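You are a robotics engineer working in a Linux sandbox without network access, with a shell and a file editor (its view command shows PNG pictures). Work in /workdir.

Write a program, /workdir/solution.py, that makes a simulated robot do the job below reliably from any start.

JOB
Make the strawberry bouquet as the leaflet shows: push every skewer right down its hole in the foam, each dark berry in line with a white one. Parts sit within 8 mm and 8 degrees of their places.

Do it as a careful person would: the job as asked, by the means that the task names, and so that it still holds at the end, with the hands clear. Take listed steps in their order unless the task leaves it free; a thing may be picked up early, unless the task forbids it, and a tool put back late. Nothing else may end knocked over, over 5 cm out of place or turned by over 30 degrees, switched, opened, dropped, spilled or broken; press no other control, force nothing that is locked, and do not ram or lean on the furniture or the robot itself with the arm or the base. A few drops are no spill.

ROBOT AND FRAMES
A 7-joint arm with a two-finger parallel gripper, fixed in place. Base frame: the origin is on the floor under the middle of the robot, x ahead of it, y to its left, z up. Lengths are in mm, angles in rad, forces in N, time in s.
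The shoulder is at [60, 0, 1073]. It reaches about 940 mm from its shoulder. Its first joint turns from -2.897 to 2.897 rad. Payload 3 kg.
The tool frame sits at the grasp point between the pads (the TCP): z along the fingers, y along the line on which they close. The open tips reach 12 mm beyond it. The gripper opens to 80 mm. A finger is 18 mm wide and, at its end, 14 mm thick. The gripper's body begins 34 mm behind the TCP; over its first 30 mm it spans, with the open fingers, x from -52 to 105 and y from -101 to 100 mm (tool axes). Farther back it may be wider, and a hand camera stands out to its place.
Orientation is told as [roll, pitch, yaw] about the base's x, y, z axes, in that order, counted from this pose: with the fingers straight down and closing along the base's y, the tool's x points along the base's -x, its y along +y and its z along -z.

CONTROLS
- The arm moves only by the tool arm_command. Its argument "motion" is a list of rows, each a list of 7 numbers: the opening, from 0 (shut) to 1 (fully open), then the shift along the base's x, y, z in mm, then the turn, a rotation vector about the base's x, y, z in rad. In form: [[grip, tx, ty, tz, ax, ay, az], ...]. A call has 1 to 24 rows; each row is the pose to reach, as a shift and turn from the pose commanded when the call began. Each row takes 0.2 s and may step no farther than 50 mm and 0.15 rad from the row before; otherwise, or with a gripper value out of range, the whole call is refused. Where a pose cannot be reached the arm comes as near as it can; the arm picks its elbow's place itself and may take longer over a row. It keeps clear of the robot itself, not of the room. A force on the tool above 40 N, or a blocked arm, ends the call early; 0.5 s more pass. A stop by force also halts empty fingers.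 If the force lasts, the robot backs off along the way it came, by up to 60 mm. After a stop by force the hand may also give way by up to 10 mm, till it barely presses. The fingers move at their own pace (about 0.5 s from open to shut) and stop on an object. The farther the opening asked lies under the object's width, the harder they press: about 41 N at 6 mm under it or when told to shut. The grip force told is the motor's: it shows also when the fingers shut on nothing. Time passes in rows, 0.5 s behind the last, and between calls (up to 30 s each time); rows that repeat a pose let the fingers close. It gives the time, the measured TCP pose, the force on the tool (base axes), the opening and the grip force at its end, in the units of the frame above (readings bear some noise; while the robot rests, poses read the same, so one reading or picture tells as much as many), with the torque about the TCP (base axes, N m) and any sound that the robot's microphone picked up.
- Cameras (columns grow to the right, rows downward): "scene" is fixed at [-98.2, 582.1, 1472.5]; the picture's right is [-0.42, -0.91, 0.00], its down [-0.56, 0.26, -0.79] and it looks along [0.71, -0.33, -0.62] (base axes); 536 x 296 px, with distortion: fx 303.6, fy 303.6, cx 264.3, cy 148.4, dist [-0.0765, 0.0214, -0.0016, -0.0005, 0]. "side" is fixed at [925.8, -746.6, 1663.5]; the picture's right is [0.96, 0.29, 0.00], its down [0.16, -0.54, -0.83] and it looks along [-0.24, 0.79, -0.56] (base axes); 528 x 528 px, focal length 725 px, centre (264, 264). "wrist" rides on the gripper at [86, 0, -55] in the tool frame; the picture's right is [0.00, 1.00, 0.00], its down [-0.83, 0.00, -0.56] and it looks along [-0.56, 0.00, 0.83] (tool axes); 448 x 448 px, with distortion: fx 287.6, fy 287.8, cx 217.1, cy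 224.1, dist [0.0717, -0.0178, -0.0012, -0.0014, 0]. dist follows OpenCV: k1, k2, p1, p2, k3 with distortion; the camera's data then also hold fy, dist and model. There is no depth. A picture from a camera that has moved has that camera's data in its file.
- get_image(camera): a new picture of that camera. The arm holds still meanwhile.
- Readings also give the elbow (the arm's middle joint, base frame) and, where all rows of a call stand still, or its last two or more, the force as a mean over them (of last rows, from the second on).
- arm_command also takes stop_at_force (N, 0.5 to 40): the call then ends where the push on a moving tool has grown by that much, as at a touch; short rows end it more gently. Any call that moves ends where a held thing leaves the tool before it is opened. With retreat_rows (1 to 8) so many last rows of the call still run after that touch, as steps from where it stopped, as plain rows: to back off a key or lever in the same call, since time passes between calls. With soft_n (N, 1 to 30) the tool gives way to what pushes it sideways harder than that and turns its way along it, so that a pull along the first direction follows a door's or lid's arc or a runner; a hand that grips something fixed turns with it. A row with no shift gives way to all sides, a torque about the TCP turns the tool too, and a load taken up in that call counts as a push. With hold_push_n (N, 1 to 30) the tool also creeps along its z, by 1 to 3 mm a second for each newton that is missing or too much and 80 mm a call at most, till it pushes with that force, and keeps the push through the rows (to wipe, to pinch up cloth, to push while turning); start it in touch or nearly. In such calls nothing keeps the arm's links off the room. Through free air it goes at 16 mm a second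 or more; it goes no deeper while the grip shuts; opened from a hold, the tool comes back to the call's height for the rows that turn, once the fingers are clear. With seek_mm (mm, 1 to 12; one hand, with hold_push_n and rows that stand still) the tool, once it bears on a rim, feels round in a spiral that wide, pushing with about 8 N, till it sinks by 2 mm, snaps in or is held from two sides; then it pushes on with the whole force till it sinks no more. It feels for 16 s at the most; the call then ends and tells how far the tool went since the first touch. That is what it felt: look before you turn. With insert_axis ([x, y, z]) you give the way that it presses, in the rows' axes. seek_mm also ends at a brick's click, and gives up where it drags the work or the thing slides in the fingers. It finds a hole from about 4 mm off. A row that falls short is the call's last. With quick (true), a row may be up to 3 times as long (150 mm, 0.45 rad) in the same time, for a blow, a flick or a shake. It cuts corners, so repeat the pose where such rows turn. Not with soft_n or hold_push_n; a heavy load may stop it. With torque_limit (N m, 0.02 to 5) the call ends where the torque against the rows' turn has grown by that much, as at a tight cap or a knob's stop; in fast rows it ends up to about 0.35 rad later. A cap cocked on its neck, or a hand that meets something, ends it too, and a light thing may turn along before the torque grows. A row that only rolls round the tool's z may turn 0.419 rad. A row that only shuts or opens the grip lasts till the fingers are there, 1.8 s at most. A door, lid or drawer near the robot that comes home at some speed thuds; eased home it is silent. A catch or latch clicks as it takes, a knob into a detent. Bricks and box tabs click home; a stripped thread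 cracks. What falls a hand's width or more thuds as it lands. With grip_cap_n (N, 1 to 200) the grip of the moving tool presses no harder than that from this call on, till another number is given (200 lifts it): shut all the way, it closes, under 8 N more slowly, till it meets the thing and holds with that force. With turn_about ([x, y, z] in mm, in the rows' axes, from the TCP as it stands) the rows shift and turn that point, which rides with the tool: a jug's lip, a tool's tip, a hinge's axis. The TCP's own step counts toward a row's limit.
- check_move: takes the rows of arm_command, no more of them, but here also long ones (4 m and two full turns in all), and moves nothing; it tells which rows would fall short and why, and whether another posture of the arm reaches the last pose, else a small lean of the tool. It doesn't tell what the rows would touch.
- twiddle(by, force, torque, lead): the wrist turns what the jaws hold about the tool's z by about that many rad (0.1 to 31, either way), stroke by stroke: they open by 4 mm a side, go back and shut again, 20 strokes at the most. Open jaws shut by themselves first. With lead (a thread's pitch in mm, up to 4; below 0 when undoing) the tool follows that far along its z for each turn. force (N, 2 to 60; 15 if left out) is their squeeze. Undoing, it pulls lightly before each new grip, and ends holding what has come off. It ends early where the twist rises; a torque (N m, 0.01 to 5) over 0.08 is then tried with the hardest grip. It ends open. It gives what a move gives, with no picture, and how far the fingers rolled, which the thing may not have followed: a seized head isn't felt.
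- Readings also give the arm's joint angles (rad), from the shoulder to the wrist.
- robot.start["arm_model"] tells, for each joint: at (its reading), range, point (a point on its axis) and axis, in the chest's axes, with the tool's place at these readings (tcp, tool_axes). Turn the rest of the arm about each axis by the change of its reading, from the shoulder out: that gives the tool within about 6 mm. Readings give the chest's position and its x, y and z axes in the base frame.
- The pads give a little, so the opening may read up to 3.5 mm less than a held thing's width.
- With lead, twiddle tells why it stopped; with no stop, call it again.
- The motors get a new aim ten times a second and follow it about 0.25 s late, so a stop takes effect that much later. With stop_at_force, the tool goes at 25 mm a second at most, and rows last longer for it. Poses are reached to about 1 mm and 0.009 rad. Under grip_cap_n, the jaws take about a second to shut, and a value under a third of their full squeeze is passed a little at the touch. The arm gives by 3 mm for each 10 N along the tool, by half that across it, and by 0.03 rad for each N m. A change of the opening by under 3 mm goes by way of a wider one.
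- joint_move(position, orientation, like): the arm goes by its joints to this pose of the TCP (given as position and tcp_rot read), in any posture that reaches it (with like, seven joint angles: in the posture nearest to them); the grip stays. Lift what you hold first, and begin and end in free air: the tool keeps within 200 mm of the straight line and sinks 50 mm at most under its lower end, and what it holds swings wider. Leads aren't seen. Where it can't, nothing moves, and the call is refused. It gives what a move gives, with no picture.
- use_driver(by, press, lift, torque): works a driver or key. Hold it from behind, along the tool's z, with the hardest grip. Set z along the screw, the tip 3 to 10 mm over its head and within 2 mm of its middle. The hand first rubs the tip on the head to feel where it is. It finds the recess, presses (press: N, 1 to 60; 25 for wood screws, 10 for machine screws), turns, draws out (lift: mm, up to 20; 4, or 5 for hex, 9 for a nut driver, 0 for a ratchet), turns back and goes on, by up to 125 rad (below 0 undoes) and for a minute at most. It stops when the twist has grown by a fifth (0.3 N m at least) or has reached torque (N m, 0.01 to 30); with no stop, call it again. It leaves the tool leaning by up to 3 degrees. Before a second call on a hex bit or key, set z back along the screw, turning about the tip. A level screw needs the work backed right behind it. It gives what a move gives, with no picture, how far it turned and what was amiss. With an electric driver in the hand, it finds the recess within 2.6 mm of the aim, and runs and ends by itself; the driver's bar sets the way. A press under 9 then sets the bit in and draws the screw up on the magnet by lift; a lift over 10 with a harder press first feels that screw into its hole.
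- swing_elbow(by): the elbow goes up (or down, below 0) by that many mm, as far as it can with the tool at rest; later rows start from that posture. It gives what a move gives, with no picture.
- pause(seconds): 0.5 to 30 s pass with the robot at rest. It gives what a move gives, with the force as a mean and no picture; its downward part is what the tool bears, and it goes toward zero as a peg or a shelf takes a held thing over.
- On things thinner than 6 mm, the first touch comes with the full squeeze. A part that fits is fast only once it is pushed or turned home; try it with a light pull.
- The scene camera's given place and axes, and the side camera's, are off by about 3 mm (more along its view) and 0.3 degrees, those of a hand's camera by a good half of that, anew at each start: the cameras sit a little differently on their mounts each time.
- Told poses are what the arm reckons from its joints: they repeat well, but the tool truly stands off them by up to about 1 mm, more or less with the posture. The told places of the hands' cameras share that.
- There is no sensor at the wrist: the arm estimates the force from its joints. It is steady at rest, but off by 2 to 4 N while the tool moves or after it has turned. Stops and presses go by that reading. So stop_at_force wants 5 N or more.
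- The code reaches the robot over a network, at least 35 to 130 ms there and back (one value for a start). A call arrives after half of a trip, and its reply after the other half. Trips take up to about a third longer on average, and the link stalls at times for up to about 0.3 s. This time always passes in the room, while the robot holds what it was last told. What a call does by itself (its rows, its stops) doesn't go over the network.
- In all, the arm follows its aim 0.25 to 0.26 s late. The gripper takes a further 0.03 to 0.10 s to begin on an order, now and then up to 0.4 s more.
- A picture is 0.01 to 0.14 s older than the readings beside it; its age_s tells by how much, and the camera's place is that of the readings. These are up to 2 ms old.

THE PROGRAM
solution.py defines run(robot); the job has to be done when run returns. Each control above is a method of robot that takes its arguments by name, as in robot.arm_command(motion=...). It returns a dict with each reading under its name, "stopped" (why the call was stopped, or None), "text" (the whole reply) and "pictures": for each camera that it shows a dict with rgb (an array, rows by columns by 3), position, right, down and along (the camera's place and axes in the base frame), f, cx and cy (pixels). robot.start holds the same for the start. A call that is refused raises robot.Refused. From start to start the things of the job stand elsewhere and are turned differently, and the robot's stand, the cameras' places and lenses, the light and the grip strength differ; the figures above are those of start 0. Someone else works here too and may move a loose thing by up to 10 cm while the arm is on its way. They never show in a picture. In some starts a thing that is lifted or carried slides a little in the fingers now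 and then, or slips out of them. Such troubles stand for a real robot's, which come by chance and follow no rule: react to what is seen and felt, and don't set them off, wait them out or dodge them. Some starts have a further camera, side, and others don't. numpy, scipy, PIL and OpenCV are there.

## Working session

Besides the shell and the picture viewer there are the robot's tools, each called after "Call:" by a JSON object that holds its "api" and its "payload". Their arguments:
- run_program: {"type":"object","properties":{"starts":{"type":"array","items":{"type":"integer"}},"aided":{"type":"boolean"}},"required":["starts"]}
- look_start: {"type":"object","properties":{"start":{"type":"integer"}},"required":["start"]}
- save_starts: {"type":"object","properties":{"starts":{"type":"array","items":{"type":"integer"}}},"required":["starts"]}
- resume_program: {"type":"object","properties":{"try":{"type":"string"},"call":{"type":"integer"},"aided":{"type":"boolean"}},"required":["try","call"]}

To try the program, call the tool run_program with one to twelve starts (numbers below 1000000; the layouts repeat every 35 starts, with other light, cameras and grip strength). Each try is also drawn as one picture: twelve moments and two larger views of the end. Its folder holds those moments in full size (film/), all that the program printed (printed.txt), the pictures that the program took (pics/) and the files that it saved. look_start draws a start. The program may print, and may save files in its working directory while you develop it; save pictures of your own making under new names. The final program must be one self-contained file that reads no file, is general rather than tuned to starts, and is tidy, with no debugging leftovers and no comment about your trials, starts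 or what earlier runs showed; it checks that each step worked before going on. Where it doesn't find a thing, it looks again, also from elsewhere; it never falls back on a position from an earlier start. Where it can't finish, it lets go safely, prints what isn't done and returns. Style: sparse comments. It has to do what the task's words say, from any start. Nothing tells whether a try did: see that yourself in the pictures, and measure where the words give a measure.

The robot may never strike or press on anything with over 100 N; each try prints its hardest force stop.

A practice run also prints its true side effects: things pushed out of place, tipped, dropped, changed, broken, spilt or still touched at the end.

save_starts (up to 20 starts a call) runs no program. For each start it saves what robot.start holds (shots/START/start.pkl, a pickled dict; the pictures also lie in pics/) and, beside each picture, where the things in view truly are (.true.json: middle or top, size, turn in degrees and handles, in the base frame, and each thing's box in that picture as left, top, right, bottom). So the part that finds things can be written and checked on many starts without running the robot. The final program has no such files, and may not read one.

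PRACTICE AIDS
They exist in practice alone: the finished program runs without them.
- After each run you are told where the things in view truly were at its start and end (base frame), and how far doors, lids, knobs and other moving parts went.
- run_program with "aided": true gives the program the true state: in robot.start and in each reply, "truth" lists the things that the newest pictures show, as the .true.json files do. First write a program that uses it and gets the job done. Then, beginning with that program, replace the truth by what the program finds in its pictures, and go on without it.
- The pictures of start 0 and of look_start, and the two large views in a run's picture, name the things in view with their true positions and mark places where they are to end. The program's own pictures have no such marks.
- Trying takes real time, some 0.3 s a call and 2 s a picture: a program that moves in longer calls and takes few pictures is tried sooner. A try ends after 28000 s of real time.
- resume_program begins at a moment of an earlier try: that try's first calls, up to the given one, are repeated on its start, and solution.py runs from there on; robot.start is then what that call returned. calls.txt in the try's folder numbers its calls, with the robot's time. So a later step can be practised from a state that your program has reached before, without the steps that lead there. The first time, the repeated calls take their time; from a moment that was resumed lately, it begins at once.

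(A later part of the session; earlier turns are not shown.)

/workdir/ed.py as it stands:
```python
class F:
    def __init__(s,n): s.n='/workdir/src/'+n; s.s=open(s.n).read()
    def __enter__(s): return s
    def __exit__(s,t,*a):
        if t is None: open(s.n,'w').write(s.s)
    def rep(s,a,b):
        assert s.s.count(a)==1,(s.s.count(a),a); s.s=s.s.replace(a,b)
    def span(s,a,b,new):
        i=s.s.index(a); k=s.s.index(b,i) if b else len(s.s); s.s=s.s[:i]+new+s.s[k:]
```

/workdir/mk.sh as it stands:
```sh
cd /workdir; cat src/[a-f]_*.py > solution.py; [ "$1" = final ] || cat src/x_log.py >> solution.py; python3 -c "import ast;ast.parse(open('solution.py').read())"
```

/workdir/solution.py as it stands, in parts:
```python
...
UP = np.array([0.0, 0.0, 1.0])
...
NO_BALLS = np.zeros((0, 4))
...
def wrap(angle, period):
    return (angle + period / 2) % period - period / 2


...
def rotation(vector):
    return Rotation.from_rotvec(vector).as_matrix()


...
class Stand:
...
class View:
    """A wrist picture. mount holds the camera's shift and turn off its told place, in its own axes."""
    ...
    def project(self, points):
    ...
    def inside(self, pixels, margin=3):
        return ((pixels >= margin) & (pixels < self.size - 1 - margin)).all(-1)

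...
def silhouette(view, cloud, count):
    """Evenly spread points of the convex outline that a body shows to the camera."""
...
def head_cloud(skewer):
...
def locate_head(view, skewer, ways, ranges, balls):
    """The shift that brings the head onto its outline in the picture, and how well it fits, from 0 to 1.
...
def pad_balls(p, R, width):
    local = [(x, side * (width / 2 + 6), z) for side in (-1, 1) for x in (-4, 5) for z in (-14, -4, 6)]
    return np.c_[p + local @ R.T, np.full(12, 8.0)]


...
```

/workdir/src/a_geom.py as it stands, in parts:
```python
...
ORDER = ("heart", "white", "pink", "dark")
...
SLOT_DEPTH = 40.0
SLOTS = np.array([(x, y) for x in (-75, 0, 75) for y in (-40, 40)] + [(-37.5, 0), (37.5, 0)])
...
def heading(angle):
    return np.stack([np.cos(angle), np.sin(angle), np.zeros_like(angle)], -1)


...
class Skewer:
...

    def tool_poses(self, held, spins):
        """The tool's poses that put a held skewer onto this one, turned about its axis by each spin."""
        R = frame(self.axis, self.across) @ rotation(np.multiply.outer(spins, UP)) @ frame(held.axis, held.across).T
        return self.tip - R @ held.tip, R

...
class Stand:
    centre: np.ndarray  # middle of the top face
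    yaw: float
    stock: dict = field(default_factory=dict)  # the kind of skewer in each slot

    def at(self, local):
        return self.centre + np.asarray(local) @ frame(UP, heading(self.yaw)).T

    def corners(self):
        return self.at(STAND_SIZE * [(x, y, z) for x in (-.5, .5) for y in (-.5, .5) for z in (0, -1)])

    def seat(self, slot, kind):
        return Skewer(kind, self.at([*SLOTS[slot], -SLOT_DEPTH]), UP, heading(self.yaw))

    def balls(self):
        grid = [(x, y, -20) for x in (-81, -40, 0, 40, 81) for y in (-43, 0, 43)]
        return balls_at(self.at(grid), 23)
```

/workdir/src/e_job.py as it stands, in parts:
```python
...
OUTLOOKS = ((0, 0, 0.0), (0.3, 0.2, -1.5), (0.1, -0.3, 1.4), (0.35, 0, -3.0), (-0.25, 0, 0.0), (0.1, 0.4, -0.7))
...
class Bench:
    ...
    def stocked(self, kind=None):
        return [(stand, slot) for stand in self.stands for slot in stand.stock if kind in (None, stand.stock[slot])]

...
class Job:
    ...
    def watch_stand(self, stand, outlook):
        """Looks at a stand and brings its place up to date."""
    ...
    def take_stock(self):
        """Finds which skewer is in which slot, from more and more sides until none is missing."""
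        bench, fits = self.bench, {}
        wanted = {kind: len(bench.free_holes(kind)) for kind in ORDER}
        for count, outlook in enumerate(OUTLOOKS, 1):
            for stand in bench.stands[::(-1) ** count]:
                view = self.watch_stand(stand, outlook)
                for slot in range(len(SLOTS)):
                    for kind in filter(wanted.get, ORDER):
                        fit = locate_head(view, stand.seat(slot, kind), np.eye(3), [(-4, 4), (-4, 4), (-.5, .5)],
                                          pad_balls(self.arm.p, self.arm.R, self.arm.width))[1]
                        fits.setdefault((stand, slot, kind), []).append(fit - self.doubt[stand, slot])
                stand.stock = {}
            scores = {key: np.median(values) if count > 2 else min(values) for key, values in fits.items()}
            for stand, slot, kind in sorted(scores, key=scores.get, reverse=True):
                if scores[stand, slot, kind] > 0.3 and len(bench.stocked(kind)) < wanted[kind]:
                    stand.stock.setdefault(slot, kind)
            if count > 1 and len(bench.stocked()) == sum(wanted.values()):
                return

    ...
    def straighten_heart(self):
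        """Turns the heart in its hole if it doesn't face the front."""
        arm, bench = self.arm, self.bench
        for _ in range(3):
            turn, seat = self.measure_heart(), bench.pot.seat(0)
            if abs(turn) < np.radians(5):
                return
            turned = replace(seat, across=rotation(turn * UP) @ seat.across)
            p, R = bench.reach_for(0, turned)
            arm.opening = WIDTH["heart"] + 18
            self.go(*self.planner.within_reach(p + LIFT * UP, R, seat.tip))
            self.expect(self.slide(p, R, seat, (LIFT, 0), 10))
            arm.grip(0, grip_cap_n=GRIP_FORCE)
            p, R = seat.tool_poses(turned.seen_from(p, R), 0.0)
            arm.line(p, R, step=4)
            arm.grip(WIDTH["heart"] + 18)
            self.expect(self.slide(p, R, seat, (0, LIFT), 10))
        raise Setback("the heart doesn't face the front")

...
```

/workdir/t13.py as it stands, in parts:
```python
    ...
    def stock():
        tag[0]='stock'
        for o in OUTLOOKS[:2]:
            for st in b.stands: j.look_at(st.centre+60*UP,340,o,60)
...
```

```bash
cd /workdir && cp final_v3.py solution.py; grep -n "SETBACK\|take_stock \[\|choose" runs/026_start0/log.txt | cut -c1-175 | head -24; cat > t21.py <<'E'
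import pickle,sys,numpy as np,cv2
from solution import *
L=pickle.load(open('runs/026_start0/log.pkl','rb')); ims=[]
for e in L:
    if e['n']>175: break
    h=[t for t in e['truth'] if 'heart' in t['name']][0]
    if not e['stands'] or e['held']: continue
    pic=dict(e['pic']); pic['rgb']=cv2.imdecode(pic['rgb'],1); v=View(pic,e['mount'])
    st=min((Stand(**s) for s in e['stands']),key=lambda s:np.linalg.norm(s.centre-h['centre']))
    seat=min((st.seat(i,'heart') for i in range(8)),key=lambda s:np.linalg.norm(s.tip-h['centre']))
    if not v.inside(v.project(seat.waist),30): continue
    fit=locate_head(v,seat,np.eye(3),[(-4,4),(-4,4),(-.5,.5)],NO_BALLS)
    print(e['n'],e['tag'][-10:],h['centre'],h['yaw'],h['tilt'],round(fit[1],2),end=' | ')
    if len(ims)<12:
        im=pic['rgb'][...,::-1].copy(); 
        for q in v.project(silhouette(v,head_cloud(seat),30)): cv2.circle(im,tuple(np.int32(q)),1,(0,255,0),-1)
        c=np.clip(np.int32(v.project(seat.waist)),70,378); im=cv2.resize(im[c[1]-70:c[1]+70,c[0]-70:c[0]+70],(210,210)); cv2.putText(im,str(e['n']),(3,15),0,.5,(0,255,255)); ims.append(im)
cv2.imwrite('m_h.png',np.vstack([np.hstack(ims[:6]),np.hstack(ims[6:12])]))
E
python3 t21.py
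```

```text
21:23.9    13 arm_command go<look_at<watch_stand<take_stock [376.0, 436.9, 1095.7] F [0.6, -1.2, 1.9] w 80.0 q [-0.2 -0.1  1.1  2.1  0.1  1.1 -0.1]
22:26.4    14 joint_move look_at<watch_stand<take_stock [375.8, 436.9, 1096.1] F [0.4, -1.2, 2.5] w 80.0 q [ 0.8 -0.   0.1  2.1  0.   1.1  0. ]
25:30.0    16 arm_command go<look_at<watch_stand<take_stock [815.3, 119.8, 1094.7] F [0.6, 1.2, 2.6] w 80.0 q [ 0.3  0.9 -0.3  0.7  0.2  1.6 -0.1]
28:33.4    18 arm_command go<look_at<watch_stand<take_stock [788.6, 23.9, 1069.1] F [-0.6, -1.5, 2.8] w 80.0 q [ 0.   0.4 -0.   1.5  0.3  0.9 -1.7]
31:36.7    20 arm_command go<look_at<watch_stand<take_stock [424.2, 351.6, 1068.4] F [0.7, -3.6, 2.4] w 80.0 q [ 0.4 -0.2  0.3  2.4  0.5  0.8 -1.8]
34:41.9    22 arm_command go<look_at<watch_stand<take_stock [287.8, 505.3, 1069.7] F [-0.8, 1.2, 3.1] w 80.0 q [ 0.1  0.   1.1  2.1 -0.4  1.1  1.7]
35:44.3    23 joint_move look_at<watch_stand<take_stock [288.1, 505.1, 1069.3] F [-0.9, 1.0, 1.6] w 80.0 q [ 0.9  0.   0.4  2.1 -0.4  1.1  1.7]
38:48.1    25 arm_command go<look_at<watch_stand<take_stock [800.0, 230.9, 1072.3] F [-0.1, 3.1, 2.6] w 80.0 q [ 0.4  0.8 -0.   0.8 -0.3  1.4  1.5]
42:48.1       choose (([854.8 123.4 775.6]-75.9 7) heart[ 39.4   0.  227.1] 0.00 0)  
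56:65.0 !! SETBACK the heart skewer left the fingers expect<take []
59:71.3    40 arm_command go<look_at<watch_stand<take_stock [376.4, 436.2, 1095.9] F [-0.2, -2.1, 1.0] w 46.0 q [ 0.4 -0.1  0.6  2.1  0.   1.1 -0. ]
60:73.1    41 joint_move look_at<watch_stand<take_stock [376.4, 436.2, 1095.7] F [0.8, -0.8, 1.2] w 46.0 q [ 0.9 -0.   0.   2.1  0.   1.1  0. ]
63:76.8    43 arm_command go<look_at<watch_stand<take_stock [813.3, 117.5, 1095.7] F [0.5, 1.2, 2.5] w 46.0 q [ 0.3  0.9 -0.3  0.7  0.2  1.6 -0.1]
66:80.1    45 arm_command go<look_at<watch_stand<take_stock [788.4, 24.0, 1069.7] F [-1.1, -3.2, 2.3] w 46.0 q [ 0.1  0.4 -0.1  1.5  0.4  0.9 -1.7]
69:83.5    47 arm_command go<look_at<watch_stand<take_stock [424.3, 351.2, 1069.0] F [1.2, -3.9, 2.8] w 46.0 q [ 0.5 -0.2  0.2  2.4  0.4  0.8 -1.8]
72:88.6    49 arm_command go<look_at<watch_stand<take_stock [287.3, 504.9, 1070.3] F [0.0, 1.8, 2.3] w 46.0 q [ 0.2  0.   1.   2.1 -0.4  1.1  1.7]
73:90.9    50 joint_move look_at<watch_stand<take_stock [287.4, 504.7, 1070.4] F [-0.9, 1.5, 2.1] w 46.0 q [ 1.1  0.   0.1  2.1 -0.4  1.1  1.7]
76:94.7    52 arm_command go<look_at<watch_stand<take_stock [800.5, 231.2, 1070.3] F [-0.4, 1.7, 2.6] w 46.0 q [ 0.5  0.8 -0.2  0.8 -0.2  1.4  1.5]
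80:94.7       choose (([855.1 122.7 775.6]-75.8 7) heart[ 39.4   0.  227.1] 0.00 0)  
87:99.7 !! SETBACK the heart skewer is not in its slot take []
90:106.2    60 arm_command go<look_at<watch_stand<take_stock [376.8, 437.0, 1095.3] F [-0.2, -1.4, 1.5] w 80.0 q [ 0.5 -0.   0.4  2.1  0.   1.1 -0. ]
93:109.9    62 arm_command go<look_at<watch_stand<take_stock [813.2, 118.1, 1095.2] F [0.4, -0.2, 0.8] w 80.0 q [ 0.1  0.8  0.1  0.8 -0.1  1.6  0. ]
96:113.2    64 arm_command go<look_at<watch_stand<take_stock [788.5, 24.4, 1069.6] F [-0.7, -1.4, 2.1] w 80.0 q [-0.3  0.5  0.4  1.6  0.1  0.9 -1.6]
99:116.6    66 arm_command go<look_at<watch_stand<take_stock [423.6, 351.7, 1068.8] F [-0.3, -3.4, 3.1] w 80.0 q [ 0.  -0.3  0.6  2.4  0.6  0.8 -1.9]
17 take_stock [864.0, 87.0, 857.0] -76.0 1 0.43 | 19 take_stock [864.0, 87.0, 857.0] -76.0 1 0.56 | 24 take_stock [864.0, 87.0, 857.0] -76.0 1 0.5 | 26 take_stock [864.0, 87.0, 857.0] -76.0 1 0.8 | 28 stand<take [864.0, 87.0, 857.0] -76.0 1 0.58 | 30 look<take [864.0, 87.0, 857.0] -76.0 1 0.73 | 33 look<take [864.0, 88.0, 857.0] -76.0 0 0.82 | 44 take_stock [863.0, 88.0, 857.0] -55.0 0 0.09 | 46 take_stock [863.0, 88.0, 857.0] -55.0 0 0.33 | 51 take_stock [863.0, 88.0, 857.0] -55.0 0 0.0 | 53 take_stock [863.0, 88.0, 857.0] -55.0 0 0.28 | 55 stand<take [863.0, 88.0, 857.0] -55.0 0 0.15 | 57 look<take [863.0, 88.0, 857.0] -55.0 0 0.34 | 63 take_stock [863.0, 88.0, 857.0] -55.0 0 0.11 | 65 take_stock [863.0, 88.0, 857.0] -55.0 0 0.34 | 71 take_stock [863.0, 88.0, 857.0] -55.0 0 0.08 | 73 take_stock [863.0, 88.0, 857.0] -55.0 0 0.22 | 77 take_stock [863.0, 88.0, 857.0] -55.0 0 0.19 | 84 take_stock [863.0, 88.0, 857.0] -55.0 0 0.18 | 86 take_stock [863.0, 88.0, 857.0] -55.0 0 0.3 | 95 take_stock [863.0, 88.0, 857.0] -55.0 0 0.07 | 97 take_stock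 [863.0, 88.0, 857.0] -55.0 0 0.36 | 103 take_stock [863.0, 88.0, 857.0] -55.0 0 0.14 | 105 take_stock [863.0, 88.0, 857.0] -55.0 0 0.24 | 109 take_stock [863.0, 88.0, 857.0] -55.0 0 0.2 | 116 take_stock [863.0, 88.0, 857.0] -55.0 0 0.14 | 118 take_stock [863.0, 88.0, 857.0] -55.0 0 0.3 | 127 take_stock [863.0, 88.0, 857.0] -55.0 0 0.09 | 129 take_stock [863.0, 88.0, 857.0] -55.0 0 0.31 | 135 take_stock [863.0, 88.0, 857.0] -55.0 0 0.11 | 137 take_stock [863.0, 88.0, 857.0] -55.0 0 0.23 | 141 take_stock [863.0, 88.0, 857.0] -55.0 0 0.21 | 148 take_stock [863.0, 88.0, 857.0] -55.0 0 0.16 | 150 take_stock [863.0, 88.0, 857.0] -55.0 0 0.29 | 154 stand<take [863.0, 88.0, 857.0] -55.0 0 0.05 | 175 stand<take [863.0, 87.0, 857.0] -51.0 1 0.14 | 
```

View /workdir/m_h.png

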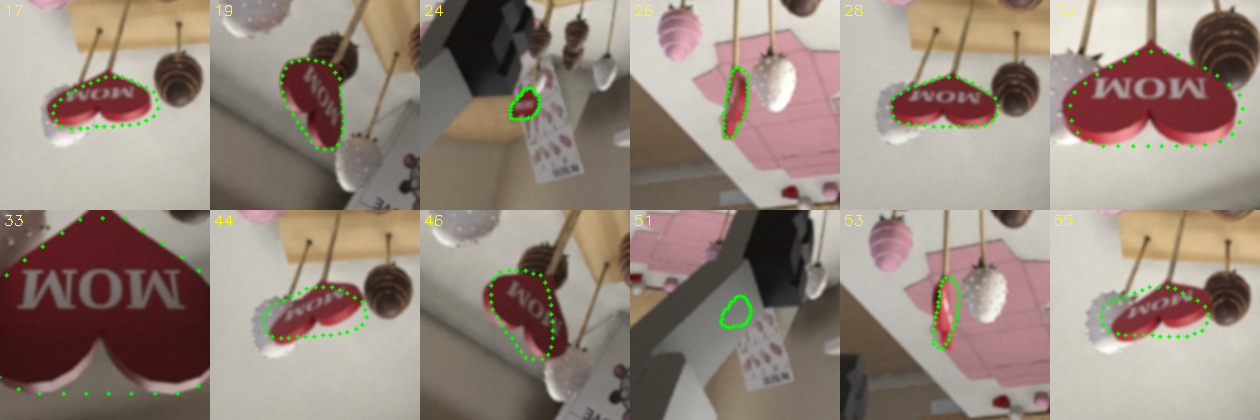

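```bash
cd /workdir && nproc && cat > t22.py <<'E'
import pickle,sys,glob,time,numpy as np,cv2
from multiprocessing import Pool
from solution import *
cv2.setNumThreads(1)
def one(f):
    L=pickle.load(open(f,'rb')); out=[]; acc=[]; TW=np.arange(-90,90,10); T=0;N=0
    for e in L:
        if e['n']>175 or not e['truth'] or 0 in e['filled']: break
        h=[t for t in e['truth'] if 'heart' in t['name']][0]
        if not e['stands'] or e['held']: continue
        st=min((Stand(**s) for s in e['stands']),key=lambda s:np.linalg.norm(s.centre-h['centre']))
        seat=min((st.seat(i,'heart') for i in range(8)),key=lambda s:np.linalg.norm(s.tip-h['centre']))
        pic=dict(e['pic']); pic['rgb']=cv2.imdecode(pic['rgb'],1); v=View(pic,e['mount'])
        true=wrap(h['yaw']-np.degrees(st.yaw),180)
        tw=lambda a: replace(seat,across=rotation(np.radians(a)*UP)@seat.across)
        if 'take_stock' in e['tag'] and np.linalg.norm((e['p']-st.centre)[:2])<200:
            t=time.process_time()
            acc.append([locate_head(v,tw(a),np.eye(3),[(-4,4),(-4,4),(-.5,.5)],NO_BALLS)[1] for a in TW]); T+=time.process_time()-t; N+=len(TW)
        if e['tag']=='look<take' and e['width']>60:
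            m=np.mean(acc,0) if acc else np.zeros(len(TW)); mn=(np.median(acc,0) if len(acc)>2 else np.min(acc,0)) if acc else m
            A=np.arange(-15,16,3)+round(true); s=np.array([locate_head(v,tw(a),np.eye(3),[(-9,9),(-9,9),(-.7,.7)],pad_balls(e['p'],e['R'],e['width']))[1] for a in A])
            w=np.maximum(s-0.75*s.max(),0)
            out.append(f"true {true:.0f} stock {TW[mn.argmax()]}({mn.max():.2f},0:{mn[9]:.2f}) near {A[s.argmax()]}/{w@A/w.sum():.0f}({s.max():.2f})"); acc=[]
    return f.split('/')[1][4:],out,round(T/max(N,1),3)
with Pool(4) as P:
    for r in P.map(one,sorted(glob.glob('runs/014*/log.pkl')+glob.glob('runs/026*/log.pkl')+glob.glob('runs/011*/log.pkl'))): print(*r)
E
python3 t22.py
```

```text
2
start1 ['true 0 stock 0(0.67,0:0.67) near 0/1(0.82)'] 0.007
start2 ['true 1 stock 0(0.57,0:0.57) near 1/0(0.73)'] 0.007
start3 ['true -0 stock 0(0.47,0:0.47) near 0/0(0.84)'] 0.007
start4 ['true -0 stock 0(0.70,0:0.70) near 0/-0(0.82)'] 0.007
start5 ['true -0 stock 0(0.60,0:0.60) near 0/-0(0.81)'] 0.007
start6 ['true 0 stock 0(0.53,0:0.53) near 0/-0(0.82)'] 0.007
start7 ['true 0 stock 0(0.53,0:0.53) near 0/1(0.82)'] 0.007
start9 ['true -0 stock 0(0.65,0:0.65) near 0/1(0.82)'] 0.007
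start23 ['true 0 stock 0(0.56,0:0.56) near 0/2(0.81)'] 0.007
start24 ['true 1 stock 0(0.82,0:0.82) near 1/-1(0.82)'] 0.007
start25 ['true -0 stock 0(0.87,0:0.87) near 0/-0(0.81)'] 0.007
start26 ['true 0 stock 0(0.50,0:0.50) near 0/2(0.73)'] 0.007
start27 ['true 0 stock 0(0.83,0:0.83) near 0/0(0.84)'] 0.006
start28 ['true 0 stock 0(0.59,0:0.59) near 0/1(0.82)'] 0.007
start29 ['true 1 stock 0(0.73,0:0.73) near -2/-1(0.83)'] 0.007
start30 ['true -0 stock 0(0.72,0:0.72) near 0/1(0.82)'] 0.007
start31 ['true -0 stock 0(0.51,0:0.51) near 0/1(0.79)'] 0.006
start32 ['true -0 stock 0(0.80,0:0.80) near 0/-1(0.83)'] 0.006
start33 ['true -0 stock 0(0.81,0:0.81) near 0/-0(0.88)'] 0.006
start34 ['true 0 stock 0(0.73,0:0.73) near 0/-0(0.87)'] 0.006
start0 ['true -0 stock 0(0.56,0:0.56) near 0/0(0.79)', 'true 21 stock 20(0.66,0:0.28) near 21/22(0.79)'] 0.006
start115525 ['true -0 stock 0(0.58,0:0.58) near 0/0(0.84)', 'true -0 stock 0(0.44,0:0.44) near 0/2(0.83)'] 0.007
start910034 ['true 0 stock 0(0.53,0:0.53) near 0/-0(0.82)', 'true 2 stock 0(0.38,0:0.38) near 2/3(0.82)'] 0.006
```

```bash
cd /workdir && python3 - <<'E'
from ed import F
with F('a_geom.py') as f:
    f.rep("""    def tool_poses(self, held, spins):""","""    def turned(self, angle):
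        return replace(self, across=rotation(angle * self.axis) @ self.across)

    def tool_poses(self, held, spins):""")
    f.rep("""# the kind of skewer in each slot
""","""# the kind of skewer in each slot
    turns: dict = field(default_factory=dict)  # its turn there
""")
    f.rep("-SLOT_DEPTH]), UP, heading(self.yaw))","-SLOT_DEPTH]), UP, heading(self.yaw + self.turns.get(slot, 0)))")
with F('e_job.py') as f:
    f.span("        for count, outlook in enumerate(OUTLOOKS, 1):","            if count > 1 and len(bench.stocked())",
"""        looks = [(kind, turn) for kind in filter(wanted.get, ORDER)
                 for turn in np.radians(range(-90, 90, 10) if kind == "heart" else [0])]
        for count, outlook in enumerate(OUTLOOKS, 1):
            for stand in bench.stands[::(-1) ** count]:
                view = self.watch_stand(stand, outlook)
                pads, stand.stock, stand.turns = pad_balls(self.arm.p, self.arm.R, self.arm.width), {}, {}
                for slot in range(len(SLOTS)):
                    for kind, turn in looks:
                        skewer = stand.seat(slot, kind).turned(turn)
                        fit = locate_head(view, skewer, np.eye(3), [(-4, 4), (-4, 4), (-.5, .5)], pads)[1]
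                        fits.setdefault((stand, slot, kind, turn), []).append(fit - self.doubt[stand, slot])
            scores = {key: np.median(values) if count > 2 else min(values) for key, values in fits.items()}
            for (stand, slot, kind, turn), score in sorted(scores.items(), key=lambda item: -item[1]):
                if score > 0.3 and slot not in stand.stock and len(bench.stocked(kind)) < wanted[kind]:
                    stand.stock[slot], stand.turns[slot] = kind, turn
""")
    f.rep("turned = replace(seat, across=rotation(turn * UP) @ seat.across)","turned = seat.turned(turn)")
E
sh mk.sh final; sed -n '/def take_stock/,/def follow_pot/p' solution.py; awk 'length>120' solution.py
```

```text
    def take_stock(self):
        """Finds which skewer is in which slot, from more and more sides until none is missing."""
        bench, fits = self.bench, {}
        wanted = {kind: len(bench.free_holes(kind)) for kind in ORDER}
        looks = [(kind, turn) for kind in filter(wanted.get, ORDER)
                 for turn in np.radians(range(-90, 90, 10) if kind == "heart" else [0])]
        for count, outlook in enumerate(OUTLOOKS, 1):
            for stand in bench.stands[::(-1) ** count]:
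                view = self.watch_stand(stand, outlook)
                pads, stand.stock, stand.turns = pad_balls(self.arm.p, self.arm.R, self.arm.width), {}, {}
                for slot in range(len(SLOTS)):
                    for kind, turn in looks:
                        skewer = stand.seat(slot, kind).turned(turn)
                        fit = locate_head(view, skewer, np.eye(3), [(-4, 4), (-4, 4), (-.5, .5)], pads)[1]
                        fits.setdefault((stand, slot, kind, turn), []).append(fit - self.doubt[stand, slot])
            scores = {key: np.median(values) if count > 2 else min(values) for key, values in fits.items()}
            for (stand, slot, kind, turn), score in sorted(scores.items(), key=lambda item: -item[1]):
                if score > 0.3 and slot not in stand.stock and len(bench.stocked(kind)) < wanted[kind]:
                    stand.stock[slot], stand.turns[slot] = kind, turn
            if count > 1 and len(bench.stocked()) == sum(wanted.values()):
                return

    def follow_pot(self, view, least=4):
```

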